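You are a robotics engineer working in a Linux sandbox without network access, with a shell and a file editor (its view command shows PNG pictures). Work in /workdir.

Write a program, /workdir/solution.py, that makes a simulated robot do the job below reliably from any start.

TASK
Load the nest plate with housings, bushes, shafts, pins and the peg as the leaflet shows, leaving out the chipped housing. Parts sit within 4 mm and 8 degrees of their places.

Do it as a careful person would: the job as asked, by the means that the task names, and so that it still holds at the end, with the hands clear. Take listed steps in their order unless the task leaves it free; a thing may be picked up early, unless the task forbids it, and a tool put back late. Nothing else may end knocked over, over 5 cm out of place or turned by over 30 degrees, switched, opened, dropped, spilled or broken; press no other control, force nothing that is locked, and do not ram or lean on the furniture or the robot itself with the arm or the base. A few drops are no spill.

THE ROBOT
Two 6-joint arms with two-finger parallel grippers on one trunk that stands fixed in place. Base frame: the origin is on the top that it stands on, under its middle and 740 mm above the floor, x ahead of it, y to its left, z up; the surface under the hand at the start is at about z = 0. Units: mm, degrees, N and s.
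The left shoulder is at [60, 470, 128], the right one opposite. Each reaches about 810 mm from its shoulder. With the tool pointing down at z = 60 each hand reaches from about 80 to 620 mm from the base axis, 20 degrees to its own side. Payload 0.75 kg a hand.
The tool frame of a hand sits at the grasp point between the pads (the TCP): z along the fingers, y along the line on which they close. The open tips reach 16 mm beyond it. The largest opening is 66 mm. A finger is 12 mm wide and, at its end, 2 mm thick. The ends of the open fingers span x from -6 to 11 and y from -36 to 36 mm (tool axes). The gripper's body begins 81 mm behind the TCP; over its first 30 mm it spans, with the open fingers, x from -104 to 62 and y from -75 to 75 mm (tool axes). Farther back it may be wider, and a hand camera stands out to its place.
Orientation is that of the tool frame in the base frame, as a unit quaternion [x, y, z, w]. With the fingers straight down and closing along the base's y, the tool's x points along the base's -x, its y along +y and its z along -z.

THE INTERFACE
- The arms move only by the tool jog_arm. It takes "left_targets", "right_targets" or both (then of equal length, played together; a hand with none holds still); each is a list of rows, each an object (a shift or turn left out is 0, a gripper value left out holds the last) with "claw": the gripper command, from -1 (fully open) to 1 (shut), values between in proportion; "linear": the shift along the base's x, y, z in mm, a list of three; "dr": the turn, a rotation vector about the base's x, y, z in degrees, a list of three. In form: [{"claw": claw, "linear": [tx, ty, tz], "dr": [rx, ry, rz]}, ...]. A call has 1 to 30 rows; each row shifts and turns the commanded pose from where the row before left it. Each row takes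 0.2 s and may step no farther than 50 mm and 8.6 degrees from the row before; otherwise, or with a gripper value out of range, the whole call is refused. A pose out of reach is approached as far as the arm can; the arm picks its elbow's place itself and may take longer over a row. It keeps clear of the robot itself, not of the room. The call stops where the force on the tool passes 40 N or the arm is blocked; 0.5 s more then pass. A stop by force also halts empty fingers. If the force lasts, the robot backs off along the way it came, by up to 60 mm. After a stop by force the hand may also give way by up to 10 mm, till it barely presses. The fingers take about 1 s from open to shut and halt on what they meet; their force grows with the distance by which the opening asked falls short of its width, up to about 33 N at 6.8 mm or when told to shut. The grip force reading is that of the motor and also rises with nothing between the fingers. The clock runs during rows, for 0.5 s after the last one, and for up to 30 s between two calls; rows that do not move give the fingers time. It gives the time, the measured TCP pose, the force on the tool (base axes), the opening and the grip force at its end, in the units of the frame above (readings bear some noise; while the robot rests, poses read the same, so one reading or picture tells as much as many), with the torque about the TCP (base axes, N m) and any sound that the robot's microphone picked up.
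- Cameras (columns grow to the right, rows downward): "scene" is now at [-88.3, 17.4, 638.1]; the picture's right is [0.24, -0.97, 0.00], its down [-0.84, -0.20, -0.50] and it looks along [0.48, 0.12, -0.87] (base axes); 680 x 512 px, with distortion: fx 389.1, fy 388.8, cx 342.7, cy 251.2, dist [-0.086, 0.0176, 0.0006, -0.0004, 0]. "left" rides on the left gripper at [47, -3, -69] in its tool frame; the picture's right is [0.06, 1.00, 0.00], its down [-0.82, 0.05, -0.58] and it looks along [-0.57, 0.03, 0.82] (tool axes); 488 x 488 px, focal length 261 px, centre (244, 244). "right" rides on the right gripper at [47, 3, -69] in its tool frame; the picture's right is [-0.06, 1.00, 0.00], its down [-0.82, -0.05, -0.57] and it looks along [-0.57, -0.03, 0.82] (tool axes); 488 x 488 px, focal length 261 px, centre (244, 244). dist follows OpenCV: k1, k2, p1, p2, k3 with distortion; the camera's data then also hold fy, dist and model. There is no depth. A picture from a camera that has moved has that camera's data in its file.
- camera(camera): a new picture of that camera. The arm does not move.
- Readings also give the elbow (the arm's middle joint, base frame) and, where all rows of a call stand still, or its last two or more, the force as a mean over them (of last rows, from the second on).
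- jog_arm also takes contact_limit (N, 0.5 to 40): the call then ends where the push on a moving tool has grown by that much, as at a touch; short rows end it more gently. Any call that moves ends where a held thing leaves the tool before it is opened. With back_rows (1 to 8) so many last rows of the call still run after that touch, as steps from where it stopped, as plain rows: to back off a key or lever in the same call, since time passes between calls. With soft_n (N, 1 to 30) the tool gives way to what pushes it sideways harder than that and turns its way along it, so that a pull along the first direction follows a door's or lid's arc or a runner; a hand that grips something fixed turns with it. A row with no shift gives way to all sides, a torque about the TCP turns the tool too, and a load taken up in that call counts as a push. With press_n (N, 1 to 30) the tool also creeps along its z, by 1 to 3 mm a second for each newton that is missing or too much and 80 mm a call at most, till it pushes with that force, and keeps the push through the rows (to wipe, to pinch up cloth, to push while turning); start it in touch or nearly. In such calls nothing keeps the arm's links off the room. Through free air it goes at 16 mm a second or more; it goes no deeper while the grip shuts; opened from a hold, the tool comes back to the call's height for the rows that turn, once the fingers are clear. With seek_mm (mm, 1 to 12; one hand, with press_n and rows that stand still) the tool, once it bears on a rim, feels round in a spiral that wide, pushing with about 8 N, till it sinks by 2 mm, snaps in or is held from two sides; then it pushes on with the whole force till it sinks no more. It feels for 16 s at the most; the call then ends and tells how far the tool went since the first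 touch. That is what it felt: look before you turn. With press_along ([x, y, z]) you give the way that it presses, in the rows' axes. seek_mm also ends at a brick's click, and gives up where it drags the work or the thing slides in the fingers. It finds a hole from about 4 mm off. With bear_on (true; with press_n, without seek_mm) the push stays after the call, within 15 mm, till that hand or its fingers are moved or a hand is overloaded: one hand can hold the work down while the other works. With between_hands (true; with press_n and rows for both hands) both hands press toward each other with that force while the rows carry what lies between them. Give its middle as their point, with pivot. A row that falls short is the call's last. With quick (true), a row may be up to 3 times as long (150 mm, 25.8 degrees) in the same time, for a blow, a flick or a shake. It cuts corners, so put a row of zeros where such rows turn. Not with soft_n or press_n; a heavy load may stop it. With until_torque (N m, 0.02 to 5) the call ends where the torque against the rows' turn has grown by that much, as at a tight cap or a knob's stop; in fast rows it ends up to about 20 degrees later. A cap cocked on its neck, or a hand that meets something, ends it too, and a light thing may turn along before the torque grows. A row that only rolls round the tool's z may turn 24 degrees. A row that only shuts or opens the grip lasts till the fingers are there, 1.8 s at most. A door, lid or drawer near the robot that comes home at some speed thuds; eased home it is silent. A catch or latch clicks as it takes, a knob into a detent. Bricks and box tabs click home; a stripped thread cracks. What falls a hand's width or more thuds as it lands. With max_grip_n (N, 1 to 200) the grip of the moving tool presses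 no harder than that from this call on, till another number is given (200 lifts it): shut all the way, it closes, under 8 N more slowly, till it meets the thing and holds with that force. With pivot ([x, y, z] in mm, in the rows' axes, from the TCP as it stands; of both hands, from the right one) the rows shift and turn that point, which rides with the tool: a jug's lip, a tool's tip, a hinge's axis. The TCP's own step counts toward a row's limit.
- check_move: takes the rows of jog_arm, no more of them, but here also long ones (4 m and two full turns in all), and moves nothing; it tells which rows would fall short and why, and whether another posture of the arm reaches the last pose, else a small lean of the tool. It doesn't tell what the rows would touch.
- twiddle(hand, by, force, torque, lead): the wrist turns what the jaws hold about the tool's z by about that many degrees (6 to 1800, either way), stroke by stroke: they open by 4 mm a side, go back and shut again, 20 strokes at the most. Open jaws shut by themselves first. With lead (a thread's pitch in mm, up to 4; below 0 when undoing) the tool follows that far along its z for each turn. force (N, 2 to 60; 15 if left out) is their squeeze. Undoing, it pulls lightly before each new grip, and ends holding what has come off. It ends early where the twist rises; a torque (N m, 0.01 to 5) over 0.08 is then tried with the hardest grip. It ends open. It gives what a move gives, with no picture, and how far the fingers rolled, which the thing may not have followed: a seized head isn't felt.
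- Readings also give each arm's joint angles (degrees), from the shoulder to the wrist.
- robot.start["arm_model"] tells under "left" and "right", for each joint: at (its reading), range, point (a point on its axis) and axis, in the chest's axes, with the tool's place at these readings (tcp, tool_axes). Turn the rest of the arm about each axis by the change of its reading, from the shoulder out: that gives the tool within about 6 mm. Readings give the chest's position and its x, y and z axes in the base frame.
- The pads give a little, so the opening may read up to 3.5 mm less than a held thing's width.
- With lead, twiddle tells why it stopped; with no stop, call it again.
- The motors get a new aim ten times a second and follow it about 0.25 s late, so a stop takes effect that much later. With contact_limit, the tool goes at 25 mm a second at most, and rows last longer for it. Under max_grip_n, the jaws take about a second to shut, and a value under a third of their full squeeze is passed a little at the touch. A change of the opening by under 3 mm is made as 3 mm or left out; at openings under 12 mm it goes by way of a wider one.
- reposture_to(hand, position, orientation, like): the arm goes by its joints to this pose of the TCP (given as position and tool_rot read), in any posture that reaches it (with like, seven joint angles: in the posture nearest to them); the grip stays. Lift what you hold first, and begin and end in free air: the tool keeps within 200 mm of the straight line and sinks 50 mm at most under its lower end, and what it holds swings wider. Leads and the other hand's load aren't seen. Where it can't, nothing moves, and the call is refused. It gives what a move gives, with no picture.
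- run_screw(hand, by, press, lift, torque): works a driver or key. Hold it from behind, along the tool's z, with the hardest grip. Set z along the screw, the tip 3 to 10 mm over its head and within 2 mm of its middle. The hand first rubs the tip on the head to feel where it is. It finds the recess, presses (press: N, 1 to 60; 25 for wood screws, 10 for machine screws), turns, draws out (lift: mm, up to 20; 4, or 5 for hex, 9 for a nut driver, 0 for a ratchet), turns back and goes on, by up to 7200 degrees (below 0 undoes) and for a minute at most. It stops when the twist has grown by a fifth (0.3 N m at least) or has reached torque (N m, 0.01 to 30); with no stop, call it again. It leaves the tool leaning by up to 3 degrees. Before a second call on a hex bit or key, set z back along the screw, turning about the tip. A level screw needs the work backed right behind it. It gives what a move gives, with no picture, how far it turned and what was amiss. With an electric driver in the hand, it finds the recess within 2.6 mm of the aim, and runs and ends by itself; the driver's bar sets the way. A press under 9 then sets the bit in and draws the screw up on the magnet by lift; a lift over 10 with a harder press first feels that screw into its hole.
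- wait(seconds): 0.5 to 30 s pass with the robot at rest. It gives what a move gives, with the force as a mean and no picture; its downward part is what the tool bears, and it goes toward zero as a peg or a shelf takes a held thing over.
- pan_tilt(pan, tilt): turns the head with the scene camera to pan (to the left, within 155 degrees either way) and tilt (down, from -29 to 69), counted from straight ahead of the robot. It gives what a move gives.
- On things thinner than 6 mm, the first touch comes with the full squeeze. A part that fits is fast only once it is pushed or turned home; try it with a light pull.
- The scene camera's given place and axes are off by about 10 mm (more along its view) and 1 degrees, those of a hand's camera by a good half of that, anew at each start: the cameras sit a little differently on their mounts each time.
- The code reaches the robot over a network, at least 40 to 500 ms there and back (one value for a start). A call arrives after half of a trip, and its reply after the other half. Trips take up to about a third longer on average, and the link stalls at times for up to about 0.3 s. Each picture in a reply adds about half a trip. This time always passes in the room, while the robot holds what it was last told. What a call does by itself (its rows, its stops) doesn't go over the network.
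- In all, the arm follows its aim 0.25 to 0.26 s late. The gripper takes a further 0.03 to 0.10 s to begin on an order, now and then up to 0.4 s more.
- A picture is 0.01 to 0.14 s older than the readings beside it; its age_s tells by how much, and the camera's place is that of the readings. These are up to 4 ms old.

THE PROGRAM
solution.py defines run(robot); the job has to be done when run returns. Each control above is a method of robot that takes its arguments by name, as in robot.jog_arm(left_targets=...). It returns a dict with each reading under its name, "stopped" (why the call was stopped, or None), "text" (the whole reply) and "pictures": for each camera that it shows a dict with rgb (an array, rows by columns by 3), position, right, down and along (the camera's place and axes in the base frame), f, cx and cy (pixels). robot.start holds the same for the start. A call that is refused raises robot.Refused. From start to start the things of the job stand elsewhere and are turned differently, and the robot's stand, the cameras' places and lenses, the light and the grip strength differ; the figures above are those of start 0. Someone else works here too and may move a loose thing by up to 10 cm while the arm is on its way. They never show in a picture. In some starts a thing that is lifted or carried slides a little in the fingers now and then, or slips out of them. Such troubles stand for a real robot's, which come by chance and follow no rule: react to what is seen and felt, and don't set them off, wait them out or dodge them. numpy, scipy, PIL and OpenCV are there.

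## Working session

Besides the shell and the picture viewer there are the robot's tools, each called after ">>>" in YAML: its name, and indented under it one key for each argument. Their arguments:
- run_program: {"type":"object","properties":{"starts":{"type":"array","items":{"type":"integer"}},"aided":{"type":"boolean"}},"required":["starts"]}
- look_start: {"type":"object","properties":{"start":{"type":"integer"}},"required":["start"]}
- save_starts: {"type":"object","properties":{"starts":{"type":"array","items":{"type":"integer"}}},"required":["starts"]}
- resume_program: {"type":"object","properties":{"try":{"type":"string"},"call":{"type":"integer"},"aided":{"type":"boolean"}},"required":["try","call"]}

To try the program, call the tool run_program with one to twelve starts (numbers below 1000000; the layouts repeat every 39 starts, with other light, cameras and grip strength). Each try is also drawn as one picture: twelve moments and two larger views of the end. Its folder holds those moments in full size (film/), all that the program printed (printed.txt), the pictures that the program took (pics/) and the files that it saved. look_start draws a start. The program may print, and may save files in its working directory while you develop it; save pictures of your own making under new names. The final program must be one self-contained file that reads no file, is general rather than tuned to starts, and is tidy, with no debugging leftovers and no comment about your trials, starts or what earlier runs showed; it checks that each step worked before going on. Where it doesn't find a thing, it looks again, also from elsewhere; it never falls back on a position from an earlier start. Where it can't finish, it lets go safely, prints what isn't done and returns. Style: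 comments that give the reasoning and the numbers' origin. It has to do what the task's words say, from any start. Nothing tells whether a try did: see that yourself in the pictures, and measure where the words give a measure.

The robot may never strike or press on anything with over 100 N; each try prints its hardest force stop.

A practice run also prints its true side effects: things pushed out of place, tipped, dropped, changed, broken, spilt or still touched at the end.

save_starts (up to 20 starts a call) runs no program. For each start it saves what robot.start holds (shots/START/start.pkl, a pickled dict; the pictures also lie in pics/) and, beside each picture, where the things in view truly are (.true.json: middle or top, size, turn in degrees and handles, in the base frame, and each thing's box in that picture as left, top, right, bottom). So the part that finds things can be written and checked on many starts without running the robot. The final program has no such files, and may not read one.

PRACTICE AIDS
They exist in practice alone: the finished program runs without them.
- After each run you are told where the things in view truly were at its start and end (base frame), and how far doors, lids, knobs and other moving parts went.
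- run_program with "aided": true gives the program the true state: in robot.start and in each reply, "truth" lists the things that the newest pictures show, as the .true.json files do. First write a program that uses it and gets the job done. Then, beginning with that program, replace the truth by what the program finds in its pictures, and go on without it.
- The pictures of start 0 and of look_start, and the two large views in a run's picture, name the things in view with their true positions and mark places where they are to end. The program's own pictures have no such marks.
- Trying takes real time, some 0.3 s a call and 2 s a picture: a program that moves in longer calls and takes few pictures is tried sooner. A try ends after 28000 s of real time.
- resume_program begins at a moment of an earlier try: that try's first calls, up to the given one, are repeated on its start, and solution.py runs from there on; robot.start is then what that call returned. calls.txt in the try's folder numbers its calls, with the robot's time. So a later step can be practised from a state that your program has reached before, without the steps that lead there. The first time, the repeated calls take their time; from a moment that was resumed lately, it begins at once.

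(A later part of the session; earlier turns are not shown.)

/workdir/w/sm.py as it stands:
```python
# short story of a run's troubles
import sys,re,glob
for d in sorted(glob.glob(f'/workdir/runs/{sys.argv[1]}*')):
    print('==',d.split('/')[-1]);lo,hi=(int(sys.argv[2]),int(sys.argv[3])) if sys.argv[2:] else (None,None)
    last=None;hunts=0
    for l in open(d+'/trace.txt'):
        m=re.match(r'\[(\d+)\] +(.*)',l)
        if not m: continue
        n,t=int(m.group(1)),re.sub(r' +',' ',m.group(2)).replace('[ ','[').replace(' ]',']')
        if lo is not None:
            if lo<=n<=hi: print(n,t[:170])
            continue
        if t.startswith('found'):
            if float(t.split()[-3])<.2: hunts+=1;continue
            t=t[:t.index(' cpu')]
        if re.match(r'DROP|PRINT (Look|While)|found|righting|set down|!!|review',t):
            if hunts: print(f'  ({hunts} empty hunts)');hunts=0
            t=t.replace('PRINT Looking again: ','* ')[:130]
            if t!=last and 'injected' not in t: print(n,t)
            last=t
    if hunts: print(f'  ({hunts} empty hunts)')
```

>>> run_program:
  starts: [206,208,209,210,211,212,214,215,216,217,218,219]
  aided: false

```text
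start 206: the program ran to its end; ended at 1091 s after 594 calls; force stops 0; side effects: none; picture: runs/026_start206/film.png
truly, at the start (base frame, mm): printed housing middle [631.0, 194.0, 10.0], turned 28.0 degrees; printed housing middle [154.0, 233.0, 12.0], turned 109.0 degrees; flanged bush middle [235.0, -471.0, 11.0], turned 143.0 degrees; steel shaft middle [309.0, -403.0, 38.0], turned -88.0 degrees; thick pin middle [361.0, -333.0, 29.0], turned -74.0 degrees; printed housing middle [187.0, -66.0, 10.0], turned 70.0 degrees; printed housing middle [465.0, 181.0, 12.0], turned 39.0 degrees; flanged bush middle [465.0, -54.0, 11.0], turned 153.0 degrees; steel shaft middle [311.0, -459.0, 38.0], turned -88.0 degrees; thick pin middle [233.0, -349.0, 29.0], turned 15.0 degrees; printed housing middle [265.0, 128.0, 10.0], turned -88.0 degrees; printed housing middle [349.0, 89.0, 12.0], turned 85.0 degrees; flanged bush middle [593.0, -423.0, 11.0], turned -66.0 degrees; steel shaft middle [313.0, -515.0, 38.0], turned -88.0 degrees; thick pin middle [489.0, -523.0, 29.0], turned 23.0 degrees; ready peg middle [172.0, -600.0, 17.0], turned 107.0 degrees
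truly, at the end (base frame, mm): printed housing middle [281.0, -124.0, 24.0], turned -90.0 degrees; printed housing middle [282.0, -39.0, 26.0], turned 90.0 degrees; flanged bush middle [367.0, -208.0, 31.0], turned -173.0 degrees; steel shaft middle [369.0, -36.0, 47.0], turned -43.0 degrees; thick pin middle [282.0, -39.0, 43.0], turned 41.0 degrees; printed housing middle [367.0, -208.0, 24.0], turned 90.0 degrees; printed housing middle [283.0, -207.0, 26.0], turned -90.0 degrees; flanged bush middle [369.0, -36.0, 31.0], turned 151.0 degrees; steel shaft middle [281.0, -123.0, 47.0], turned -20.0 degrees; thick pin middle [282.0, -206.0, 43.0], turned 30.0 degrees; printed housing middle [368.0, -37.0, 24.0], turned -90.0 degrees; printed housing middle [368.0, -122.0, 26.0], turned 90.0 degrees; flanged bush middle [281.0, -123.0, 31.0], turned -7.0 degrees; steel shaft middle [367.0, -207.0, 47.0], turned -43.0 degrees; thick pin middle [367.0, -121.0, 43.0], turned 67.0 degrees; ready peg middle [368.0, -282.0, 35.0], turned -179.0 degrees
[594] The plate is loaded.

start 208: the program ran to its end; ended at 875 s after 502 calls; force stops 0; side effects: none; picture: runs/026_start208/film.png
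truly, at the start (base frame, mm): printed housing middle [314.0, 335.0, 10.0], turned -111.0 degrees; printed housing middle [148.0, 249.0, 12.0], turned -29.0 degrees; flanged bush middle [177.0, 8.0, 11.0], turned 103.0 degrees; steel shaft middle [364.0, -128.0, 38.0], turned -85.0 degrees; thick pin middle [505.0, -37.0, 29.0], turned -65.0 degrees; printed housing middle [601.0, 397.0, 10.0], turned -15.0 degrees; printed housing middle [382.0, 466.0, 12.0], turned 37.0 degrees; flanged bush middle [642.0, -224.0, 11.0], turned 38.0 degrees; steel shaft middle [368.0, -184.0, 38.0], turned -85.0 degrees; thick pin middle [411.0, -383.0, 29.0], turned -64.0 degrees; printed housing middle [473.0, 514.0, 10.0], turned -9.0 degrees; printed housing middle [464.0, 132.0, 12.0], turned 45.0 degrees; flanged bush middle [86.0, -66.0, 11.0], turned -165.0 degrees; steel shaft middle [373.0, -240.0, 38.0], turned -85.0 degrees; thick pin middle [224.0, -188.0, 29.0], turned -85.0 degrees; ready peg middle [228.0, -115.0, 17.0], turned -113.0 degrees
truly, at the end (base frame, mm): printed housing middle [369.0, 213.0, 24.0], turned -90.0 degrees; printed housing middle [283.0, 41.0, 26.0], turned -90.0 degrees; flanged bush middle [368.0, 213.0, 31.0], turned 165.0 degrees; steel shaft middle [282.0, 128.0, 47.0], turned -55.0 degrees; thick pin middle [369.0, 126.0, 43.0], turned 26.0 degrees; printed housing middle [367.0, 43.0, 24.0], turned -90.0 degrees; printed housing middle [282.0, 211.0, 26.0], turned -89.0 degrees; flanged bush middle [367.0, 43.0, 31.0], turned 68.0 degrees; steel shaft middle [367.0, 42.0, 47.0], turned -86.0 degrees; thick pin middle [284.0, 41.0, 43.0], turned -5.0 degrees; printed housing middle [282.0, 128.0, 24.0], turned -90.0 degrees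; printed housing middle [369.0, 126.0, 26.0], turned 90.0 degrees; flanged bush middle [282.0, 128.0, 31.0], turned 136.0 degrees; steel shaft middle [368.0, 213.0, 47.0], turned 21.0 degrees; thick pin middle [282.0, 211.0, 43.0], turned -25.0 degrees; ready peg middle [368.0, -32.0, 35.0], turned -112.0 degrees
[502] The plate is loaded.

start 209: the program ran to its end; ended at 1154 s after 622 calls; force stops 0; side effects: none; picture: runs/026_start209/film.png
truly, at the start (base frame, mm): printed housing middle [67.0, 229.0, 10.0], turned 55.0 degrees; printed housing middle [163.0, 151.0, 12.0], turned -20.0 degrees; flanged bush middle [106.0, -10.0, 11.0], turned -78.0 degrees; steel shaft middle [270.0, -219.0, 38.0], turned -90.0 degrees; thick pin middle [202.0, -248.0, 29.0], turned -10.0 degrees; printed housing middle [317.0, 319.0, 12.0], turned 64.0 degrees; flanged bush middle [362.0, -442.0, 11.0], turned -38.0 degrees; steel shaft middle [270.0, -275.0, 38.0], turned -90.0 degrees; thick pin middle [285.0, -446.0, 29.0], turned 100.0 degrees; printed housing middle [599.0, 541.0, 10.0], turned -16.0 degrees; printed housing middle [201.0, 394.0, 12.0], turned -173.0 degrees; flanged bush middle [512.0, -423.0, 11.0], turned -83.0 degrees; steel shaft middle [270.0, -331.0, 38.0], turned -90.0 degrees; thick pin middle [455.0, -8.0, 29.0], turned -15.0 degrees; ready peg middle [666.0, -292.0, 17.0], turned 64.0 degrees; peg stand middle [485.0, -265.0, 7.0], turned -90.0 degrees
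truly, at the end (base frame, mm): printed housing middle [368.0, 161.0, 24.0], turned 90.0 degrees; printed housing middle [283.0, 161.0, 26.0], turned -90.0 degrees; flanged bush middle [368.0, 160.0, 31.0], turned -126.0 degrees; steel shaft middle [368.0, 160.0, 47.0], turned -30.0 degrees; thick pin middle [366.0, 77.0, 43.0], turned 37.0 degrees; printed housing middle [282.0, 76.0, 24.0], turned -90.0 degrees; printed housing middle [367.0, 77.0, 26.0], turned 90.0 degrees; flanged bush middle [283.0, 76.0, 31.0], turned 37.0 degrees; steel shaft middle [283.0, 76.0, 47.0], turned -61.0 degrees; thick pin middle [284.0, -8.0, 43.0], turned 160.0 degrees; printed housing middle [369.0, -8.0, 24.0], turned -90.0 degrees; printed housing middle [283.0, -9.0, 26.0], turned -90.0 degrees; flanged bush middle [370.0, -7.0, 31.0], turned -24.0 degrees; steel shaft middle [370.0, -7.0, 47.0], turned -62.0 degrees; thick pin middle [283.0, 161.0, 43.0], turned -44.0 degrees; ready peg middle [368.0, -82.0, 35.0], turned 95.0 degrees
[622] The plate is loaded.

start 210: the program ran to its end; ended at 781 s after 474 calls; force stops 0; side effects: none; picture: runs/026_start210/film.png
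truly, at the start (base frame, mm): printed housing middle [386.0, 502.0, 10.0], turned -79.0 degrees; printed housing middle [371.0, 602.0, 12.0], turned 36.0 degrees; flanged bush middle [457.0, 193.0, 11.0], turned -13.0 degrees; steel shaft middle [270.0, -119.0, 38.0], turned -90.0 degrees; thick pin middle [418.0, -123.0, 29.0], turned -42.0 degrees; printed housing middle [274.0, 434.0, 10.0], turned 133.0 degrees; printed housing middle [140.0, 203.0, 12.0], turned 166.0 degrees; flanged bush middle [365.0, -48.0, 11.0], turned 5.0 degrees; steel shaft middle [270.0, -175.0, 38.0], turned -90.0 degrees; thick pin middle [477.0, -57.0, 29.0], turned -42.0 degrees; printed housing middle [620.0, 535.0, 10.0], turned 51.0 degrees; printed housing middle [477.0, 310.0, 12.0], turned 139.0 degrees; flanged bush middle [468.0, -236.0, 11.0], turned -97.0 degrees; steel shaft middle [270.0, -231.0, 38.0], turned -90.0 degrees; thick pin middle [208.0, -89.0, 29.0], turned 137.0 degrees; ready peg middle [302.0, -311.0, 17.0], turned 4.0 degrees
truly, at the end (base frame, mm): printed housing middle [369.0, 262.0, 24.0], turned -90.0 degrees; printed housing middle [282.0, 91.0, 26.0], turned -90.0 degrees; flanged bush middle [282.0, 178.0, 31.0], turned -76.0 degrees; steel shaft middle [370.0, 261.0, 47.0], turned -42.0 degrees; thick pin middle [368.0, 177.0, 43.0], turned 19.0 degrees; printed housing middle [369.0, 93.0, 24.0], turned 90.0 degrees; printed housing middle [283.0, 262.0, 26.0], turned -90.0 degrees; flanged bush middle [370.0, 262.0, 31.0], turned 49.0 degrees; steel shaft middle [282.0, 177.0, 47.0], turned -53.0 degrees; thick pin middle [281.0, 90.0, 43.0], turned -10.0 degrees; printed housing middle [282.0, 178.0, 24.0], turned -90.0 degrees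; printed housing middle [368.0, 177.0, 26.0], turned 89.0 degrees; flanged bush middle [370.0, 93.0, 31.0], turned -67.0 degrees; steel shaft middle [369.0, 93.0, 47.0], turned -73.0 degrees; thick pin middle [283.0, 262.0, 43.0], turned 168.0 degrees; ready peg middle [368.0, 18.0, 35.0], turned 33.0 degrees
[474] The plate is loaded.

start 211: the program ran to its end; ended at 800 s after 453 calls; force stops 0; side effects: none; picture: runs/026_start211/film.png
truly, at the start (base frame, mm): printed housing middle [468.0, 37.0, 10.0], turned 41.0 degrees; printed housing middle [527.0, 272.0, 12.0], turned 103.0 degrees; flanged bush middle [561.0, -450.0, 11.0], turned 29.0 degrees; steel shaft middle [269.0, -270.0, 38.0], turned -86.0 degrees; thick pin middle [487.0, -495.0, 29.0], turned -7.0 degrees; printed housing middle [310.0, 195.0, 10.0], turned 42.0 degrees; printed housing middle [342.0, 288.0, 12.0], turned 25.0 degrees; flanged bush middle [92.0, -253.0, 11.0], turned -81.0 degrees; steel shaft middle [272.0, -325.0, 38.0], turned -86.0 degrees; thick pin middle [406.0, -258.0, 29.0], turned 16.0 degrees; printed housing middle [140.0, 301.0, 12.0], turned 100.0 degrees; flanged bush middle [166.0, -282.0, 11.0], turned -25.0 degrees; steel shaft middle [276.0, -381.0, 38.0], turned -86.0 degrees; thick pin middle [569.0, -309.0, 29.0], turned -37.0 degrees; ready peg middle [386.0, -348.0, 17.0], turned 145.0 degrees; pin stand middle [297.0, -324.0, 10.0], turned -86.0 degrees
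truly, at the end (base frame, mm): printed housing middle [369.0, -107.0, 24.0], turned 90.0 degrees; printed housing middle [282.0, -109.0, 26.0], turned 91.0 degrees; flanged bush middle [368.0, 63.0, 31.0], turned 85.0 degrees; steel shaft middle [370.0, -107.0, 47.0], turned -86.0 degrees; thick pin middle [282.0, -109.0, 43.0], turned 52.0 degrees; printed housing middle [283.0, -24.0, 24.0], turned 90.0 degrees; printed housing middle [281.0, 63.0, 26.0], turned -90.0 degrees; flanged bush middle [284.0, -24.0, 31.0], turned -80.0 degrees; steel shaft middle [368.0, 63.0, 47.0], turned -56.0 degrees; thick pin middle [281.0, 62.0, 43.0], turned 47.0 degrees; printed housing middle [368.0, 63.0, 24.0], turned 90.0 degrees; printed housing middle [368.0, -24.0, 26.0], turned 90.0 degrees; flanged bush middle [370.0, -107.0, 31.0], turned -70.0 degrees; steel shaft middle [283.0, -24.0, 47.0], turned -41.0 degrees; thick pin middle [367.0, -23.0, 43.0], turned -82.0 degrees; ready peg middle [368.0, -182.0, 35.0], turned 172.0 degrees
[453] The plate is loaded.

start 212: the program ran to its end; ended at 1003 s after 531 calls; force stops 0; side effects: none; picture: runs/026_start212/film.png
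truly, at the start (base frame, mm): printed housing middle [309.0, 507.0, 10.0], turned -10.0 degrees; printed housing middle [486.0, 46.0, 12.0], turned 128.0 degrees; flanged bush middle [469.0, -33.0, 11.0], turned -14.0 degrees; steel shaft middle [292.0, -257.0, 38.0], turned -91.0 degrees; thick pin middle [560.0, -276.0, 29.0], turned -115.0 degrees; printed housing middle [574.0, 398.0, 10.0], turned -93.0 degrees; printed housing middle [195.0, 131.0, 12.0], turned 45.0 degrees; flanged bush middle [389.0, -180.0, 11.0], turned 128.0 degrees; steel shaft middle [291.0, -313.0, 38.0], turned -91.0 degrees; thick pin middle [143.0, -97.0, 29.0], turned -10.0 degrees; printed housing middle [297.0, 397.0, 10.0], turned -93.0 degrees; printed housing middle [209.0, 279.0, 12.0], turned 129.0 degrees; flanged bush middle [520.0, -380.0, 11.0], turned 12.0 degrees; steel shaft middle [290.0, -369.0, 38.0], turned -91.0 degrees; thick pin middle [139.0, -329.0, 29.0], turned 175.0 degrees; ready peg middle [348.0, -442.0, 17.0], turned -118.0 degrees
truly, at the end (base frame, mm): printed housing middle [283.0, 78.0, 24.0], turned -90.0 degrees; printed housing middle [282.0, -9.0, 26.0], turned 90.0 degrees; flanged bush middle [369.0, 162.0, 31.0], turned -15.0 degrees; steel shaft middle [369.0, 161.0, 47.0], turned -31.0 degrees; thick pin middle [370.0, 78.0, 43.0], turned -50.0 degrees; printed housing middle [368.0, -7.0, 24.0], turned -90.0 degrees; printed housing middle [369.0, 78.0, 26.0], turned 90.0 degrees; flanged bush middle [368.0, -7.0, 31.0], turned 142.0 degrees; steel shaft middle [284.0, 78.0, 47.0], turned -62.0 degrees; thick pin middle [282.0, 161.0, 43.0], turned 4.0 degrees; printed housing middle [369.0, 162.0, 24.0], turned -90.0 degrees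; printed housing middle [282.0, 162.0, 26.0], turned 90.0 degrees; flanged bush middle [284.0, 78.0, 31.0], turned 57.0 degrees; steel shaft middle [369.0, -6.0, 47.0], turned -46.0 degrees; thick pin middle [281.0, -10.0, 43.0], turned 176.0 degrees; ready peg middle [368.0, -82.0, 35.0], turned -73.0 degrees
[531] The plate is loaded.

start 214: the program ran to its end; ended at 1380 s after 719 calls; force stops 0; side effects: none; picture: runs/026_start214/film.png
truly, at the start (base frame, mm): printed housing middle [171.0, 231.0, 10.0], turned 5.0 degrees; printed housing middle [512.0, 502.0, 12.0], turned -53.0 degrees; flanged bush middle [495.0, 41.0, 11.0], turned -164.0 degrees; steel shaft middle [319.0, -162.0, 38.0], turned -63.0 degrees; thick pin middle [453.0, -71.0, 29.0], turned -69.0 degrees; printed housing middle [376.0, 500.0, 10.0], turned -40.0 degrees; printed housing middle [271.0, 408.0, 12.0], turned 107.0 degrees; flanged bush middle [494.0, 149.0, 11.0], turned 127.0 degrees; steel shaft middle [345.0, -212.0, 38.0], turned -63.0 degrees; thick pin middle [180.0, -141.0, 29.0], turned -43.0 degrees; printed housing middle [368.0, 669.0, 10.0], turned -9.0 degrees; printed housing middle [452.0, 271.0, 12.0], turned -79.0 degrees; flanged bush middle [174.0, -49.0, 11.0], turned 19.0 degrees; steel shaft middle [370.0, -262.0, 38.0], turned -63.0 degrees; thick pin middle [161.0, 96.0, 29.0], turned -162.0 degrees; ready peg middle [404.0, -55.0, 17.0], turned 170.0 degrees
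truly, at the end (base frame, mm): printed housing middle [369.0, 262.0, 24.0], turned 90.0 degrees; printed housing middle [368.0, 176.0, 26.0], turned -90.0 degrees; flanged bush middle [367.0, 94.0, 31.0], turned -65.0 degrees; steel shaft middle [281.0, 179.0, 47.0], turned -28.0 degrees; thick pin middle [283.0, 93.0, 43.0], turned -40.0 degrees; printed housing middle [367.0, 93.0, 24.0], turned -90.0 degrees; printed housing middle [283.0, 93.0, 26.0], turned 90.0 degrees; flanged bush middle [369.0, 262.0, 31.0], turned 128.0 degrees; steel shaft middle [367.0, 94.0, 47.0], turned -46.0 degrees; thick pin middle [284.0, 262.0, 43.0], turned -12.0 degrees; printed housing middle [281.0, 178.0, 24.0], turned -90.0 degrees; printed housing middle [283.0, 262.0, 26.0], turned -90.0 degrees; flanged bush middle [281.0, 179.0, 31.0], turned 38.0 degrees; steel shaft middle [369.0, 262.0, 47.0], turned -24.0 degrees; thick pin middle [368.0, 176.0, 43.0], turned -132.0 degrees; ready peg middle [368.0, 17.0, 35.0], turned -175.0 degrees
[719] The plate is loaded.

start 215: the program ran to its end; ended at 932 s after 543 calls; force stops 0; side effects: none; picture: runs/026_start215/film.png
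truly, at the start (base frame, mm): printed housing middle [412.0, 441.0, 10.0], turned 92.0 degrees; printed housing middle [250.0, 526.0, 12.0], turned -141.0 degrees; flanged bush middle [503.0, -358.0, 11.0], turned 101.0 degrees; steel shaft middle [320.0, -258.0, 38.0], turned -66.0 degrees; thick pin middle [480.0, -78.0, 29.0], turned -19.0 degrees; printed housing middle [616.0, 448.0, 10.0], turned 5.0 degrees; printed housing middle [162.0, 224.0, 12.0], turned 162.0 degrees; flanged bush middle [143.0, -150.0, 11.0], turned 21.0 degrees; steel shaft middle [343.0, -309.0, 38.0], turned -66.0 degrees; thick pin middle [525.0, -93.0, 29.0], turned 79.0 degrees; printed housing middle [287.0, 331.0, 10.0], turned -118.0 degrees; printed housing middle [507.0, 439.0, 12.0], turned 162.0 degrees; flanged bush middle [160.0, -348.0, 11.0], turned 13.0 degrees; steel shaft middle [366.0, -360.0, 38.0], turned -66.0 degrees; thick pin middle [190.0, -216.0, 29.0], turned -38.0 degrees; ready peg middle [479.0, 46.0, 17.0], turned 139.0 degrees
truly, at the end (base frame, mm): printed housing middle [367.0, 161.0, 24.0], turned 90.0 degrees; printed housing middle [281.0, 162.0, 26.0], turned 90.0 degrees; flanged bush middle [282.0, 79.0, 31.0], turned 159.0 degrees; steel shaft middle [368.0, 160.0, 47.0], turned 24.0 degrees; thick pin middle [282.0, 162.0, 43.0], turned 25.0 degrees; printed housing middle [367.0, -9.0, 24.0], turned -90.0 degrees; printed housing middle [283.0, -7.0, 26.0], turned 90.0 degrees; flanged bush middle [367.0, 160.0, 31.0], turned 86.0 degrees; steel shaft middle [367.0, -9.0, 47.0], turned -39.0 degrees; thick pin middle [367.0, 78.0, 43.0], turned 64.0 degrees; printed housing middle [281.0, 78.0, 24.0], turned -90.0 degrees; printed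 housing middle [367.0, 77.0, 26.0], turned 90.0 degrees; flanged bush middle [367.0, -9.0, 31.0], turned 50.0 degrees; steel shaft middle [282.0, 79.0, 47.0], turned -5.0 degrees; thick pin middle [283.0, -7.0, 43.0], turned -22.0 degrees; ready peg middle [368.0, -82.0, 35.0], turned 125.0 degrees
[543] The plate is loaded.

start 216: the program ran to its end; ended at 912 s after 541 calls; force stops 0; side effects: none; picture: runs/026_start216/film.png
truly, at the start (base frame, mm): printed housing middle [457.0, 123.0, 10.0], turned -44.0 degrees; printed housing middle [228.0, 447.0, 12.0], turned 135.0 degrees; flanged bush middle [234.0, -397.0, 11.0], turned -79.0 degrees; steel shaft middle [226.0, -175.0, 38.0], turned -95.0 degrees; thick pin middle [297.0, -412.0, 29.0], turned -66.0 degrees; printed housing middle [327.0, 251.0, 10.0], turned -152.0 degrees; printed housing middle [379.0, 510.0, 12.0], turned -107.0 degrees; flanged bush middle [391.0, -166.0, 11.0], turned 118.0 degrees; steel shaft middle [222.0, -230.0, 38.0], turned -95.0 degrees; thick pin middle [420.0, -303.0, 29.0], turned -85.0 degrees; printed housing middle [544.0, 413.0, 10.0], turned 101.0 degrees; printed housing middle [477.0, 501.0, 12.0], turned 38.0 degrees; flanged bush middle [388.0, -245.0, 11.0], turned 109.0 degrees; steel shaft middle [217.0, -286.0, 38.0], turned -95.0 degrees; thick pin middle [115.0, 74.0, 29.0], turned -26.0 degrees; ready peg middle [478.0, 41.0, 17.0], turned -32.0 degrees
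truly, at the end (base frame, mm): printed housing middle [283.0, 76.0, 24.0], turned -90.0 degrees; printed housing middle [283.0, 161.0, 26.0], turned 90.0 degrees; flanged bush middle [368.0, 161.0, 31.0], turned -1.0 degrees; steel shaft middle [368.0, -7.0, 47.0], turned -109.0 degrees; thick pin middle [283.0, -8.0, 43.0], turned -21.0 degrees; printed housing middle [368.0, 161.0, 24.0], turned -90.0 degrees; printed housing middle [283.0, -9.0, 26.0], turned 90.0 degrees; flanged bush middle [368.0, -7.0, 31.0], turned 133.0 degrees; steel shaft middle [368.0, 160.0, 47.0], turned -85.0 degrees; thick pin middle [370.0, 76.0, 43.0], turned -24.0 degrees; printed housing middle [367.0, -7.0, 24.0], turned 90.0 degrees; printed housing middle [369.0, 76.0, 26.0], turned -90.0 degrees; flanged bush middle [284.0, 76.0, 31.0], turned -179.0 degrees; steel shaft middle [284.0, 76.0, 47.0], turned -66.0 degrees; thick pin middle [283.0, 161.0, 43.0], turned -10.0 degrees; ready peg middle [368.0, -82.0, 35.0], turned -47.0 degrees
[541] The plate is loaded.

start 217: the program ran to its end; ended at 786 s after 473 calls; force stops 0; side effects: none; picture: runs/026_start217/film.png
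truly, at the start (base frame, mm): printed housing middle [203.0, 323.0, 10.0], turned 78.0 degrees; printed housing middle [43.0, 265.0, 12.0], turned 46.0 degrees; flanged bush middle [352.0, -402.0, 11.0], turned -131.0 degrees; steel shaft middle [198.0, -309.0, 38.0], turned -90.0 degrees; thick pin middle [366.0, -273.0, 29.0], turned -56.0 degrees; printed housing middle [289.0, 282.0, 10.0], turned -115.0 degrees; printed housing middle [121.0, 90.0, 12.0], turned 45.0 degrees; flanged bush middle [322.0, -482.0, 11.0], turned -101.0 degrees; steel shaft middle [198.0, -365.0, 38.0], turned -90.0 degrees; thick pin middle [519.0, -339.0, 29.0], turned -105.0 degrees; printed housing middle [553.0, 255.0, 10.0], turned 69.0 degrees; printed housing middle [427.0, 394.0, 12.0], turned -49.0 degrees; flanged bush middle [433.0, 1.0, 11.0], turned -168.0 degrees; steel shaft middle [198.0, -421.0, 38.0], turned -90.0 degrees; thick pin middle [121.0, -253.0, 29.0], turned 10.0 degrees; ready peg middle [387.0, -203.0, 17.0], turned -62.0 degrees
truly, at the end (base frame, mm): printed housing middle [319.0, -58.0, 24.0], turned 90.0 degrees; printed housing middle [233.0, 112.0, 26.0], turned 90.0 degrees; flanged bush middle [320.0, -58.0, 31.0], turned -87.0 degrees; steel shaft middle [233.0, 25.0, 47.0], turned -60.0 degrees; thick pin middle [318.0, 26.0, 43.0], turned -26.0 degrees; printed housing middle [319.0, 113.0, 24.0], turned -90.0 degrees; printed housing middle [318.0, 26.0, 26.0], turned 90.0 degrees; flanged bush middle [232.0, 25.0, 31.0], turned -28.0 degrees; steel shaft middle [320.0, -58.0, 47.0], turned -75.0 degrees; thick pin middle [233.0, 112.0, 43.0], turned -45.0 degrees; printed housing middle [232.0, 26.0, 24.0], turned -90.0 degrees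; printed housing middle [232.0, -57.0, 26.0], turned -90.0 degrees; flanged bush middle [319.0, 113.0, 31.0], turned 172.0 degrees; steel shaft middle [319.0, 113.0, 47.0], turned -164.0 degrees; thick pin middle [232.0, -56.0, 43.0], turned 10.0 degrees; ready peg middle [318.0, -132.0, 35.0], turned -44.0 degrees
[473] The plate is loaded.

start 218: the program ran to its end; ended at 969 s after 535 calls; force stops 0; side effects: none; picture: runs/026_start218/film.png
truly, at the start (base frame, mm): printed housing middle [163.0, 115.0, 10.0], turned 35.0 degrees; printed housing middle [216.0, 476.0, 12.0], turned 3.0 degrees; flanged bush middle [461.0, 75.0, 11.0], turned -21.0 degrees; steel shaft middle [317.0, -129.0, 38.0], turned -90.0 degrees; thick pin middle [346.0, -307.0, 29.0], turned 179.0 degrees; printed housing middle [198.0, 281.0, 10.0], turned 126.0 degrees; printed housing middle [315.0, 403.0, 12.0], turned -37.0 degrees; flanged bush middle [404.0, -325.0, 11.0], turned 94.0 degrees; steel shaft middle [316.0, -185.0, 38.0], turned -90.0 degrees; thick pin middle [149.0, -69.0, 29.0], turned -151.0 degrees; printed housing middle [322.0, 696.0, 10.0], turned -160.0 degrees; printed housing middle [467.0, 528.0, 12.0], turned -154.0 degrees; flanged bush middle [164.0, -307.0, 11.0], turned 111.0 degrees; steel shaft middle [316.0, -241.0, 38.0], turned -90.0 degrees; thick pin middle [297.0, -66.0, 29.0], turned -16.0 degrees; ready peg middle [549.0, -85.0, 17.0], turned 64.0 degrees
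truly, at the end (base frame, mm): printed housing middle [367.0, 262.0, 24.0], turned 90.0 degrees; printed housing middle [368.0, 177.0, 26.0], turned -90.0 degrees; flanged bush middle [282.0, 175.0, 31.0], turned -39.0 degrees; steel shaft middle [366.0, 261.0, 47.0], turned -61.0 degrees; thick pin middle [283.0, 91.0, 43.0], turned -137.0 degrees; printed housing middle [368.0, 91.0, 24.0], turned 90.0 degrees; printed housing middle [283.0, 261.0, 26.0], turned -90.0 degrees; flanged bush middle [368.0, 92.0, 31.0], turned -90.0 degrees; steel shaft middle [282.0, 175.0, 47.0], turned -46.0 degrees; thick pin middle [283.0, 262.0, 43.0], turned -123.0 degrees; printed housing middle [282.0, 176.0, 24.0], turned 90.0 degrees; printed housing middle [283.0, 91.0, 26.0], turned 90.0 degrees; flanged bush middle [367.0, 261.0, 31.0], turned -173.0 degrees; steel shaft middle [368.0, 92.0, 47.0], turned -83.0 degrees; thick pin middle [367.0, 177.0, 43.0], turned -1.0 degrees; ready peg middle [368.0, 18.0, 35.0], turned 64.0 degrees
[535] The plate is loaded.

start 219: the program ran to its end; ended at 1057 s after 536 calls; force stops 0; side effects: none; picture: runs/026_start219/film.png
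truly, at the start (base frame, mm): printed housing middle [283.0, 314.0, 10.0], turned 114.0 degrees; printed housing middle [325.0, 528.0, 12.0], turned -97.0 degrees; flanged bush middle [120.0, -305.0, 11.0], turned 35.0 degrees; steel shaft middle [238.0, -165.0, 38.0], turned -105.0 degrees; thick pin middle [158.0, -61.0, 29.0], turned 10.0 degrees; printed housing middle [46.0, 326.0, 10.0], turned 40.0 degrees; printed housing middle [388.0, 415.0, 12.0], turned 0.0 degrees; flanged bush middle [359.0, -295.0, 11.0], turned -138.0 degrees; steel shaft middle [224.0, -219.0, 38.0], turned -105.0 degrees; thick pin middle [308.0, -376.0, 29.0], turned 13.0 degrees; printed housing middle [473.0, 449.0, 10.0], turned 16.0 degrees; printed housing middle [492.0, 188.0, 12.0], turned 95.0 degrees; flanged bush middle [521.0, -346.0, 11.0], turned 25.0 degrees; steel shaft middle [209.0, -273.0, 38.0], turned -105.0 degrees; thick pin middle [444.0, -65.0, 29.0], turned -86.0 degrees; ready peg middle [309.0, -454.0, 17.0], turned -176.0 degrees
truly, at the end (base frame, mm): printed housing middle [367.0, -9.0, 24.0], turned 90.0 degrees; printed housing middle [369.0, 78.0, 26.0], turned -90.0 degrees; flanged bush middle [367.0, 163.0, 31.0], turned 62.0 degrees; steel shaft middle [367.0, 163.0, 47.0], turned -76.0 degrees; thick pin middle [283.0, 161.0, 43.0], turned 26.0 degrees; printed housing middle [367.0, 163.0, 24.0], turned 90.0 degrees; printed housing middle [281.0, -7.0, 26.0], turned -90.0 degrees; flanged bush middle [282.0, 75.0, 31.0], turned 32.0 degrees; steel shaft middle [282.0, 75.0, 47.0], turned -91.0 degrees; thick pin middle [281.0, -8.0, 43.0], turned 57.0 degrees; printed housing middle [282.0, 76.0, 24.0], turned -90.0 degrees;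 printed housing middle [283.0, 161.0, 26.0], turned 90.0 degrees; flanged bush middle [367.0, -10.0, 31.0], turned 75.0 degrees; steel shaft middle [367.0, -9.0, 47.0], turned -105.0 degrees; thick pin middle [370.0, 78.0, 43.0], turned -71.0 degrees; ready peg middle [368.0, -82.0, 35.0], turned -163.0 degrees
[536] The plate is loaded.
```

```bash
cd /workdir && python3 w/sm.py 026
```

```text
== 026_start206
91 * a green housing could not be seen all round.
93 * a chipped housing stays where it is.
104 * a green housing has gone from under the hand.
111 found [730.2 192.7 10.] lean 0.00 0.98
117 found [729.4 192. 10.] lean 0.00 0.98
124 review 3
154 set down [-3.8 0.5 -1.2] 0.05 0.96
248 set down [-2.3 -2.2 -2.8] 0.48 0.98
466 !! jog_arm stopped in row 6 (right hand): the held thing left the tool; the commanded pose is now the measured one []
466 * stopped in row 6 (right hand): the held thing left the tool.
474 found [317.4 -337.4 12.9] lean 89.17 0.90
480 review 3
486 righting pin 0.05 right [287. 26.2 20. -115.5 -10.] [394.9 15.1 20. -15.1 -10.]
504 set down [-0.2 0.6 -11.1] 88.12 -0.07
510 found [436.6 -367.4 12.9] lean 89.08 0.64
510 righting pin 2.56 right [386.8 13.2 16.1 -103.8 -40.9] [401.7 15.7 42.4 -120.7 50.]
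528 set down [0.5 0.6 0.3] 0.17 0.77
581 review 3
== 026_start208
58 * a chipped housing stays where it is.
173 * a bush may be standing on its head.
179 found [180.3 6.6 11.] lean 0.00 0.93
206 * a bush may be standing on its head.
213 found [88.5 -65.6 11.] lean 0.00 0.88
328 set down [-0.7 0.1 1.] 0.17 1.00
380 * no room for the fingers.
399 set down [-0.5 -0.2 -0.] 0.16 0.82
444 set down [-0.4 -0.4 0.4] 0.12 0.90
501 review 3
== 026_start209
58 * a chipped housing stays where it is.
158 !! jog_arm None ["left hand out of reach, approached as far as the arm can: row 4 (row 4: the arm would meet the robot's body; sho
160 !! jog_arm None ["left hand out of reach, approached as far as the arm can: row 3 (row 3: the arm would meet the robot's body; sho
161 !! jog_arm None ["left hand out of reach, approached as far as the arm can: row 2 (row 2: the arm would meet the robot's body; sho
164 * the hand does not get down to a blue housing.
172 found [201.2 395.3 11.5] lean 0.00 0.91
179 review 3
182 !! jog_arm None ["left hand out of reach, approached as far as the arm can: row 4 (row 4: the arm would meet the robot's body; sho
184 !! jog_arm None ["left hand out of reach, approached as far as the arm can: row 3 (row 3: the arm would meet the robot's body; sho
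185 !! jog_arm None ["left hand out of reach, approached as far as the arm can: row 2 (row 2: the arm would meet the robot's body; sho
185 * the hand does not get down to a blue housing.
194 found [200.9 395.5 11.5] lean 0.00 0.93
201 review 3
204 !! jog_arm None ["left hand out of reach, approached as far as the arm can: row 4 (row 4: the arm would meet the robot's body; sho
207 !! jog_arm None ["left hand out of reach, approached as far as the arm can: row 2 (row 2: the arm would meet the robot's body; sho
207 * the hand does not get down to a blue housing.
215 found [201.2 395.4 11.5] lean 0.00 0.86
222 review 3
225 !! jog_arm None ["left hand out of reach, approached as far as the arm can: row 4 (row 4: the arm would meet the robot's body; sho
228 !! jog_arm None ["left hand out of reach, approached as far as the arm can: row 2 (row 2: the arm would meet the robot's body; sho
229 !! jog_arm None ["left hand out of reach, approached as far as the arm can: row 1 (row 1: the arm would meet the robot's body; sho
230 !! jog_arm None ["left hand out of reach, approached as far as the arm can: row 2 (row 2: the arm would meet the robot's body; sho
231 * the hand does not get down to a blue housing.
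240 found [201.2 395.6 11.5] lean 0.00 0.91
247 review 3
252 !! jog_arm None ["left hand out of reach, approached as far as the arm can: row 4 (row 4: the arm would meet the robot's body; sho
254 !! jog_arm None ["left hand out of reach, approached as far as the arm can: row 3 (row 3: the arm would meet the robot's body; sho
255 !! jog_arm None ["left hand out of reach, approached as far as the arm can: row 2 (row 2: the arm would meet the robot's body; sho
255 * the hand does not get down to a blue housing.
263 found [201.1 395.3 11.5] lean 0.00 0.91
270 review 3
323 * a bush has gone from under the hand.
330 found [82.1 44.3 11.] lean 0.00 0.93
336 found [82.3 44.3 11.] lean 0.00 0.97
342 review 3
456 set down [-0.2 -0.2 -0.8] 0.12 0.98
540 * a pin has gone from under the hand.
547 found [203.3 -246.9 28.5] lean 0.00 0.85
554 review 3
== 026_start210
57 * a chipped housing stays where it is.
172 * a bush may be standing on its head.
178 found [462.8 199.3 11.] lean 0.00 0.92
312 set down [-0.6 -0.1 0.4] 0.13 1.00
410 set down [-0.4 -0.3 0.1] 0.22 0.82
473 review 3
== 026_start211
36 * a chipped housing stays where it is.
175 * a bush may be standing on its head.
181 found [86.5 -256.6 11.] lean 0.00 0.88
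206 * a bush may be standing on its head.
212 found [160.1 -285.3 11.] lean 0.00 0.87
445 review 3
== 026_start212
36 * a chipped housing stays where it is.
308 set down [0.9 0.2 -1.9] 0.14 1.00
388 * a pin is not where it was.
458 * a pin would not go into A2.
469 set down [3.2 0.6 0.5] 0.36 0.72
476 review 3
== 026_start214
78 * a chipped housing stays where it is.
153 !! jog_arm stopped in row 6 (left hand): the held thing left the tool; the commanded pose is now the measured one []
153 * stopped in row 6 (left hand): the held thing left the tool.
161 found [289.5 49.7 26.1] lean 0.72 0.92
167 found [289.5 50.1 25.8] lean 0.24 0.89
173 review 3
181 * the fingers missed a blue housing.
188 found [289.6 51.6 25.8] lean 0.27 0.93
194 review 3
243 * a bush may be standing on its head.
249 found [496.1 152.5 11.] lean 0.00 0.90
280 !! jog_arm stopped in row 6 (left hand): the held thing left the tool; the commanded pose is now the measured one []
280 * stopped in row 6 (left hand): the held thing left the tool.
288 found [453.6 -5.9 11.3] lean 178.92 0.95
294 found [453.5 -5.3 11.4] lean 178.76 0.92
300 review 3
300 righting bush 3.27 left [611.7 -49.8 14.7 130.5 -40.3] [279.8 -75.4 25.4 105.4 50.]
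317 set down [0. 0. -16.4] 89.68 0.00
324 found [130. 202.3 15.1] lean 70.56 0.93
324 righting bush 2.53 left [273.2 -72.4 23.8 102.6 -20.6] [452.5 -81.8 27.4 -113.2 50.]
342 set down [2.1 -0.3 1.4] 0.28 0.00
348 found [121.5 26.1 11.] lean 0.00 0.89
382 !! jog_arm stopped in row 7 (right hand): the held thing left the tool; the commanded pose is now the measured one []
382 * stopped in row 7 (right hand): the held thing left the tool.
390 found [464.1 -188.2 45.8] lean 64.69 0.60
  (1 empty hunts)
403 review 3
416 found [349.5 -210. 33.] lean 0.00 0.84
422 found [349.9 -210.4 33.] lean 0.00 0.80
  (2 empty hunts)
440 found [352.1 7.3 39.5] lean 53.63 0.29
446 found [470.7 -137.4 30.2] lean 58.51 0.29
  (2 empty hunts)
465 found [283.3 -465.6 12.5] lean 81.72 0.33
471 found [276.6 -461.4 8.1] lean 90.25 1.00
471 righting shaft 2.57 right [228.6 0.1 15.6 -33.7 -39.7] [425.5 5.7 47.5 -125.7 50.]
488 set down [0.5 1.1 0.3] 0.04 0.71
534 set down [0.5 0. 0.2] 0.35 1.00
582 set down [-0.1 -0.2 0.1] 0.34 0.98
718 review 3
== 026_start215
82 * a chipped housing stays where it is.
249 * a bush does not seem to sit in A1.
256 found [363.9 163.7 38.6] lean 24.18 0.56
262 review 3
268 righting bush 0.01 left [439.6 -45.2 55.5 -1.2 -4.2] [292.6 -34.1 29.8 4.1 20.]
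285 set down [0.3 -0.2 0.] 0.56 0.73
378 set down [0.2 -0. -0.4] 0.26 1.00
474 set down [-0.1 -0.1 -0.8] 0.39 0.83
529 review 3
== 026_start216
36 * a chipped housing stays where it is.
133 * a blue housing has gone from under the hand.
140 found [299.8 570.2 11.5] lean 0.00 0.74
146 found [300.4 570.7 11.5] lean 0.00 0.90
153 review 3
266 set down [0.1 0.2 0.8] 0.10 0.86
363 set down [0. 0. 0.1] 0.27 1.00
374 !! jog_arm stopped in row 7 (left hand): the held thing left the tool; the commanded pose is now the measured one []
374 * stopped in row 7 (left hand): the held thing left the tool.
382 found [172.7 5.8 33.] lean 0.00 1.00
388 review 3
== 026_start217
57 * a chipped housing stays where it is.
81 * a green housing does not seem to sit in B2.
88 found [236.3 31.3 28.1] lean 6.75 0.87
94 review 3
== 026_start218
82 * a chipped housing stays where it is.
204 !! jog_arm stopped in row 6 (right hand): the held thing left the tool; the commanded pose is now the measured one []
204 * stopped in row 6 (right hand): the held thing left the tool.
212 found [397.4 -282.8 19.7] lean 130.58 0.90
218 found [397.5 -283.2 19.7] lean 130.87 0.88
225 review 3
225 righting bush 0.48 right [386.3 29.9 25.5 -95.3 30.9] [387.2 17. 25.6 -77. -10.]
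243 set down [2.3 0.5 -18.8] 89.01 0.21
249 found [434.9 -363.1 15.1] lean 71.74 0.93
249 righting bush 0.00 right [388. 17.1 26.7 -77.3 31.7] [389.2 16.7 22.4 -1.7 -40.]
266 set down [-0.9 -0.7 -2.] 0.20 0.81
307 set down [0.2 1.1 -1.1] 0.39 0.75
405 set down [-0.1 0.2 0.2] 0.19 1.00
534 review 3
== 026_start219
36 * a chipped housing stays where it is.
206 !! jog_arm stopped in row 6 (right hand): the held thing left the tool; the commanded pose is now the measured one []
206 * stopped in row 6 (right hand): the held thing left the tool.
214 found [455.2 -223.9 11.6] lean 177.85 0.73
220 found [453.7 -223.7 11.3] lean 178.97 0.94
227 review 3
227 righting bush 2.58 right [467.3 31. 14.8 -69.7 -39.] [391.1 28.8 25.6 106.2 50.]
246 set down [-18.6 -4. -17.] 89.67 0.00
253 found [400.8 -289.1 15.2] lean 72.71 0.93
253 righting bush 2.47 right [379.7 30. 23.3 113.6 -22.7] [384.9 22.3 27.4 127.7 50.]
270 set down [-4.2 4.2 -3.5] 0.39 0.05
277 found [413.6 -325.2 11.] lean 0.00 0.85
316 set down [0.1 0.5 -0.3] 0.11 0.79
497 * a peg may be standing on its head.
503 found [312.4 -450.3 17.] lean 0.00 1.00
535 review 3
```

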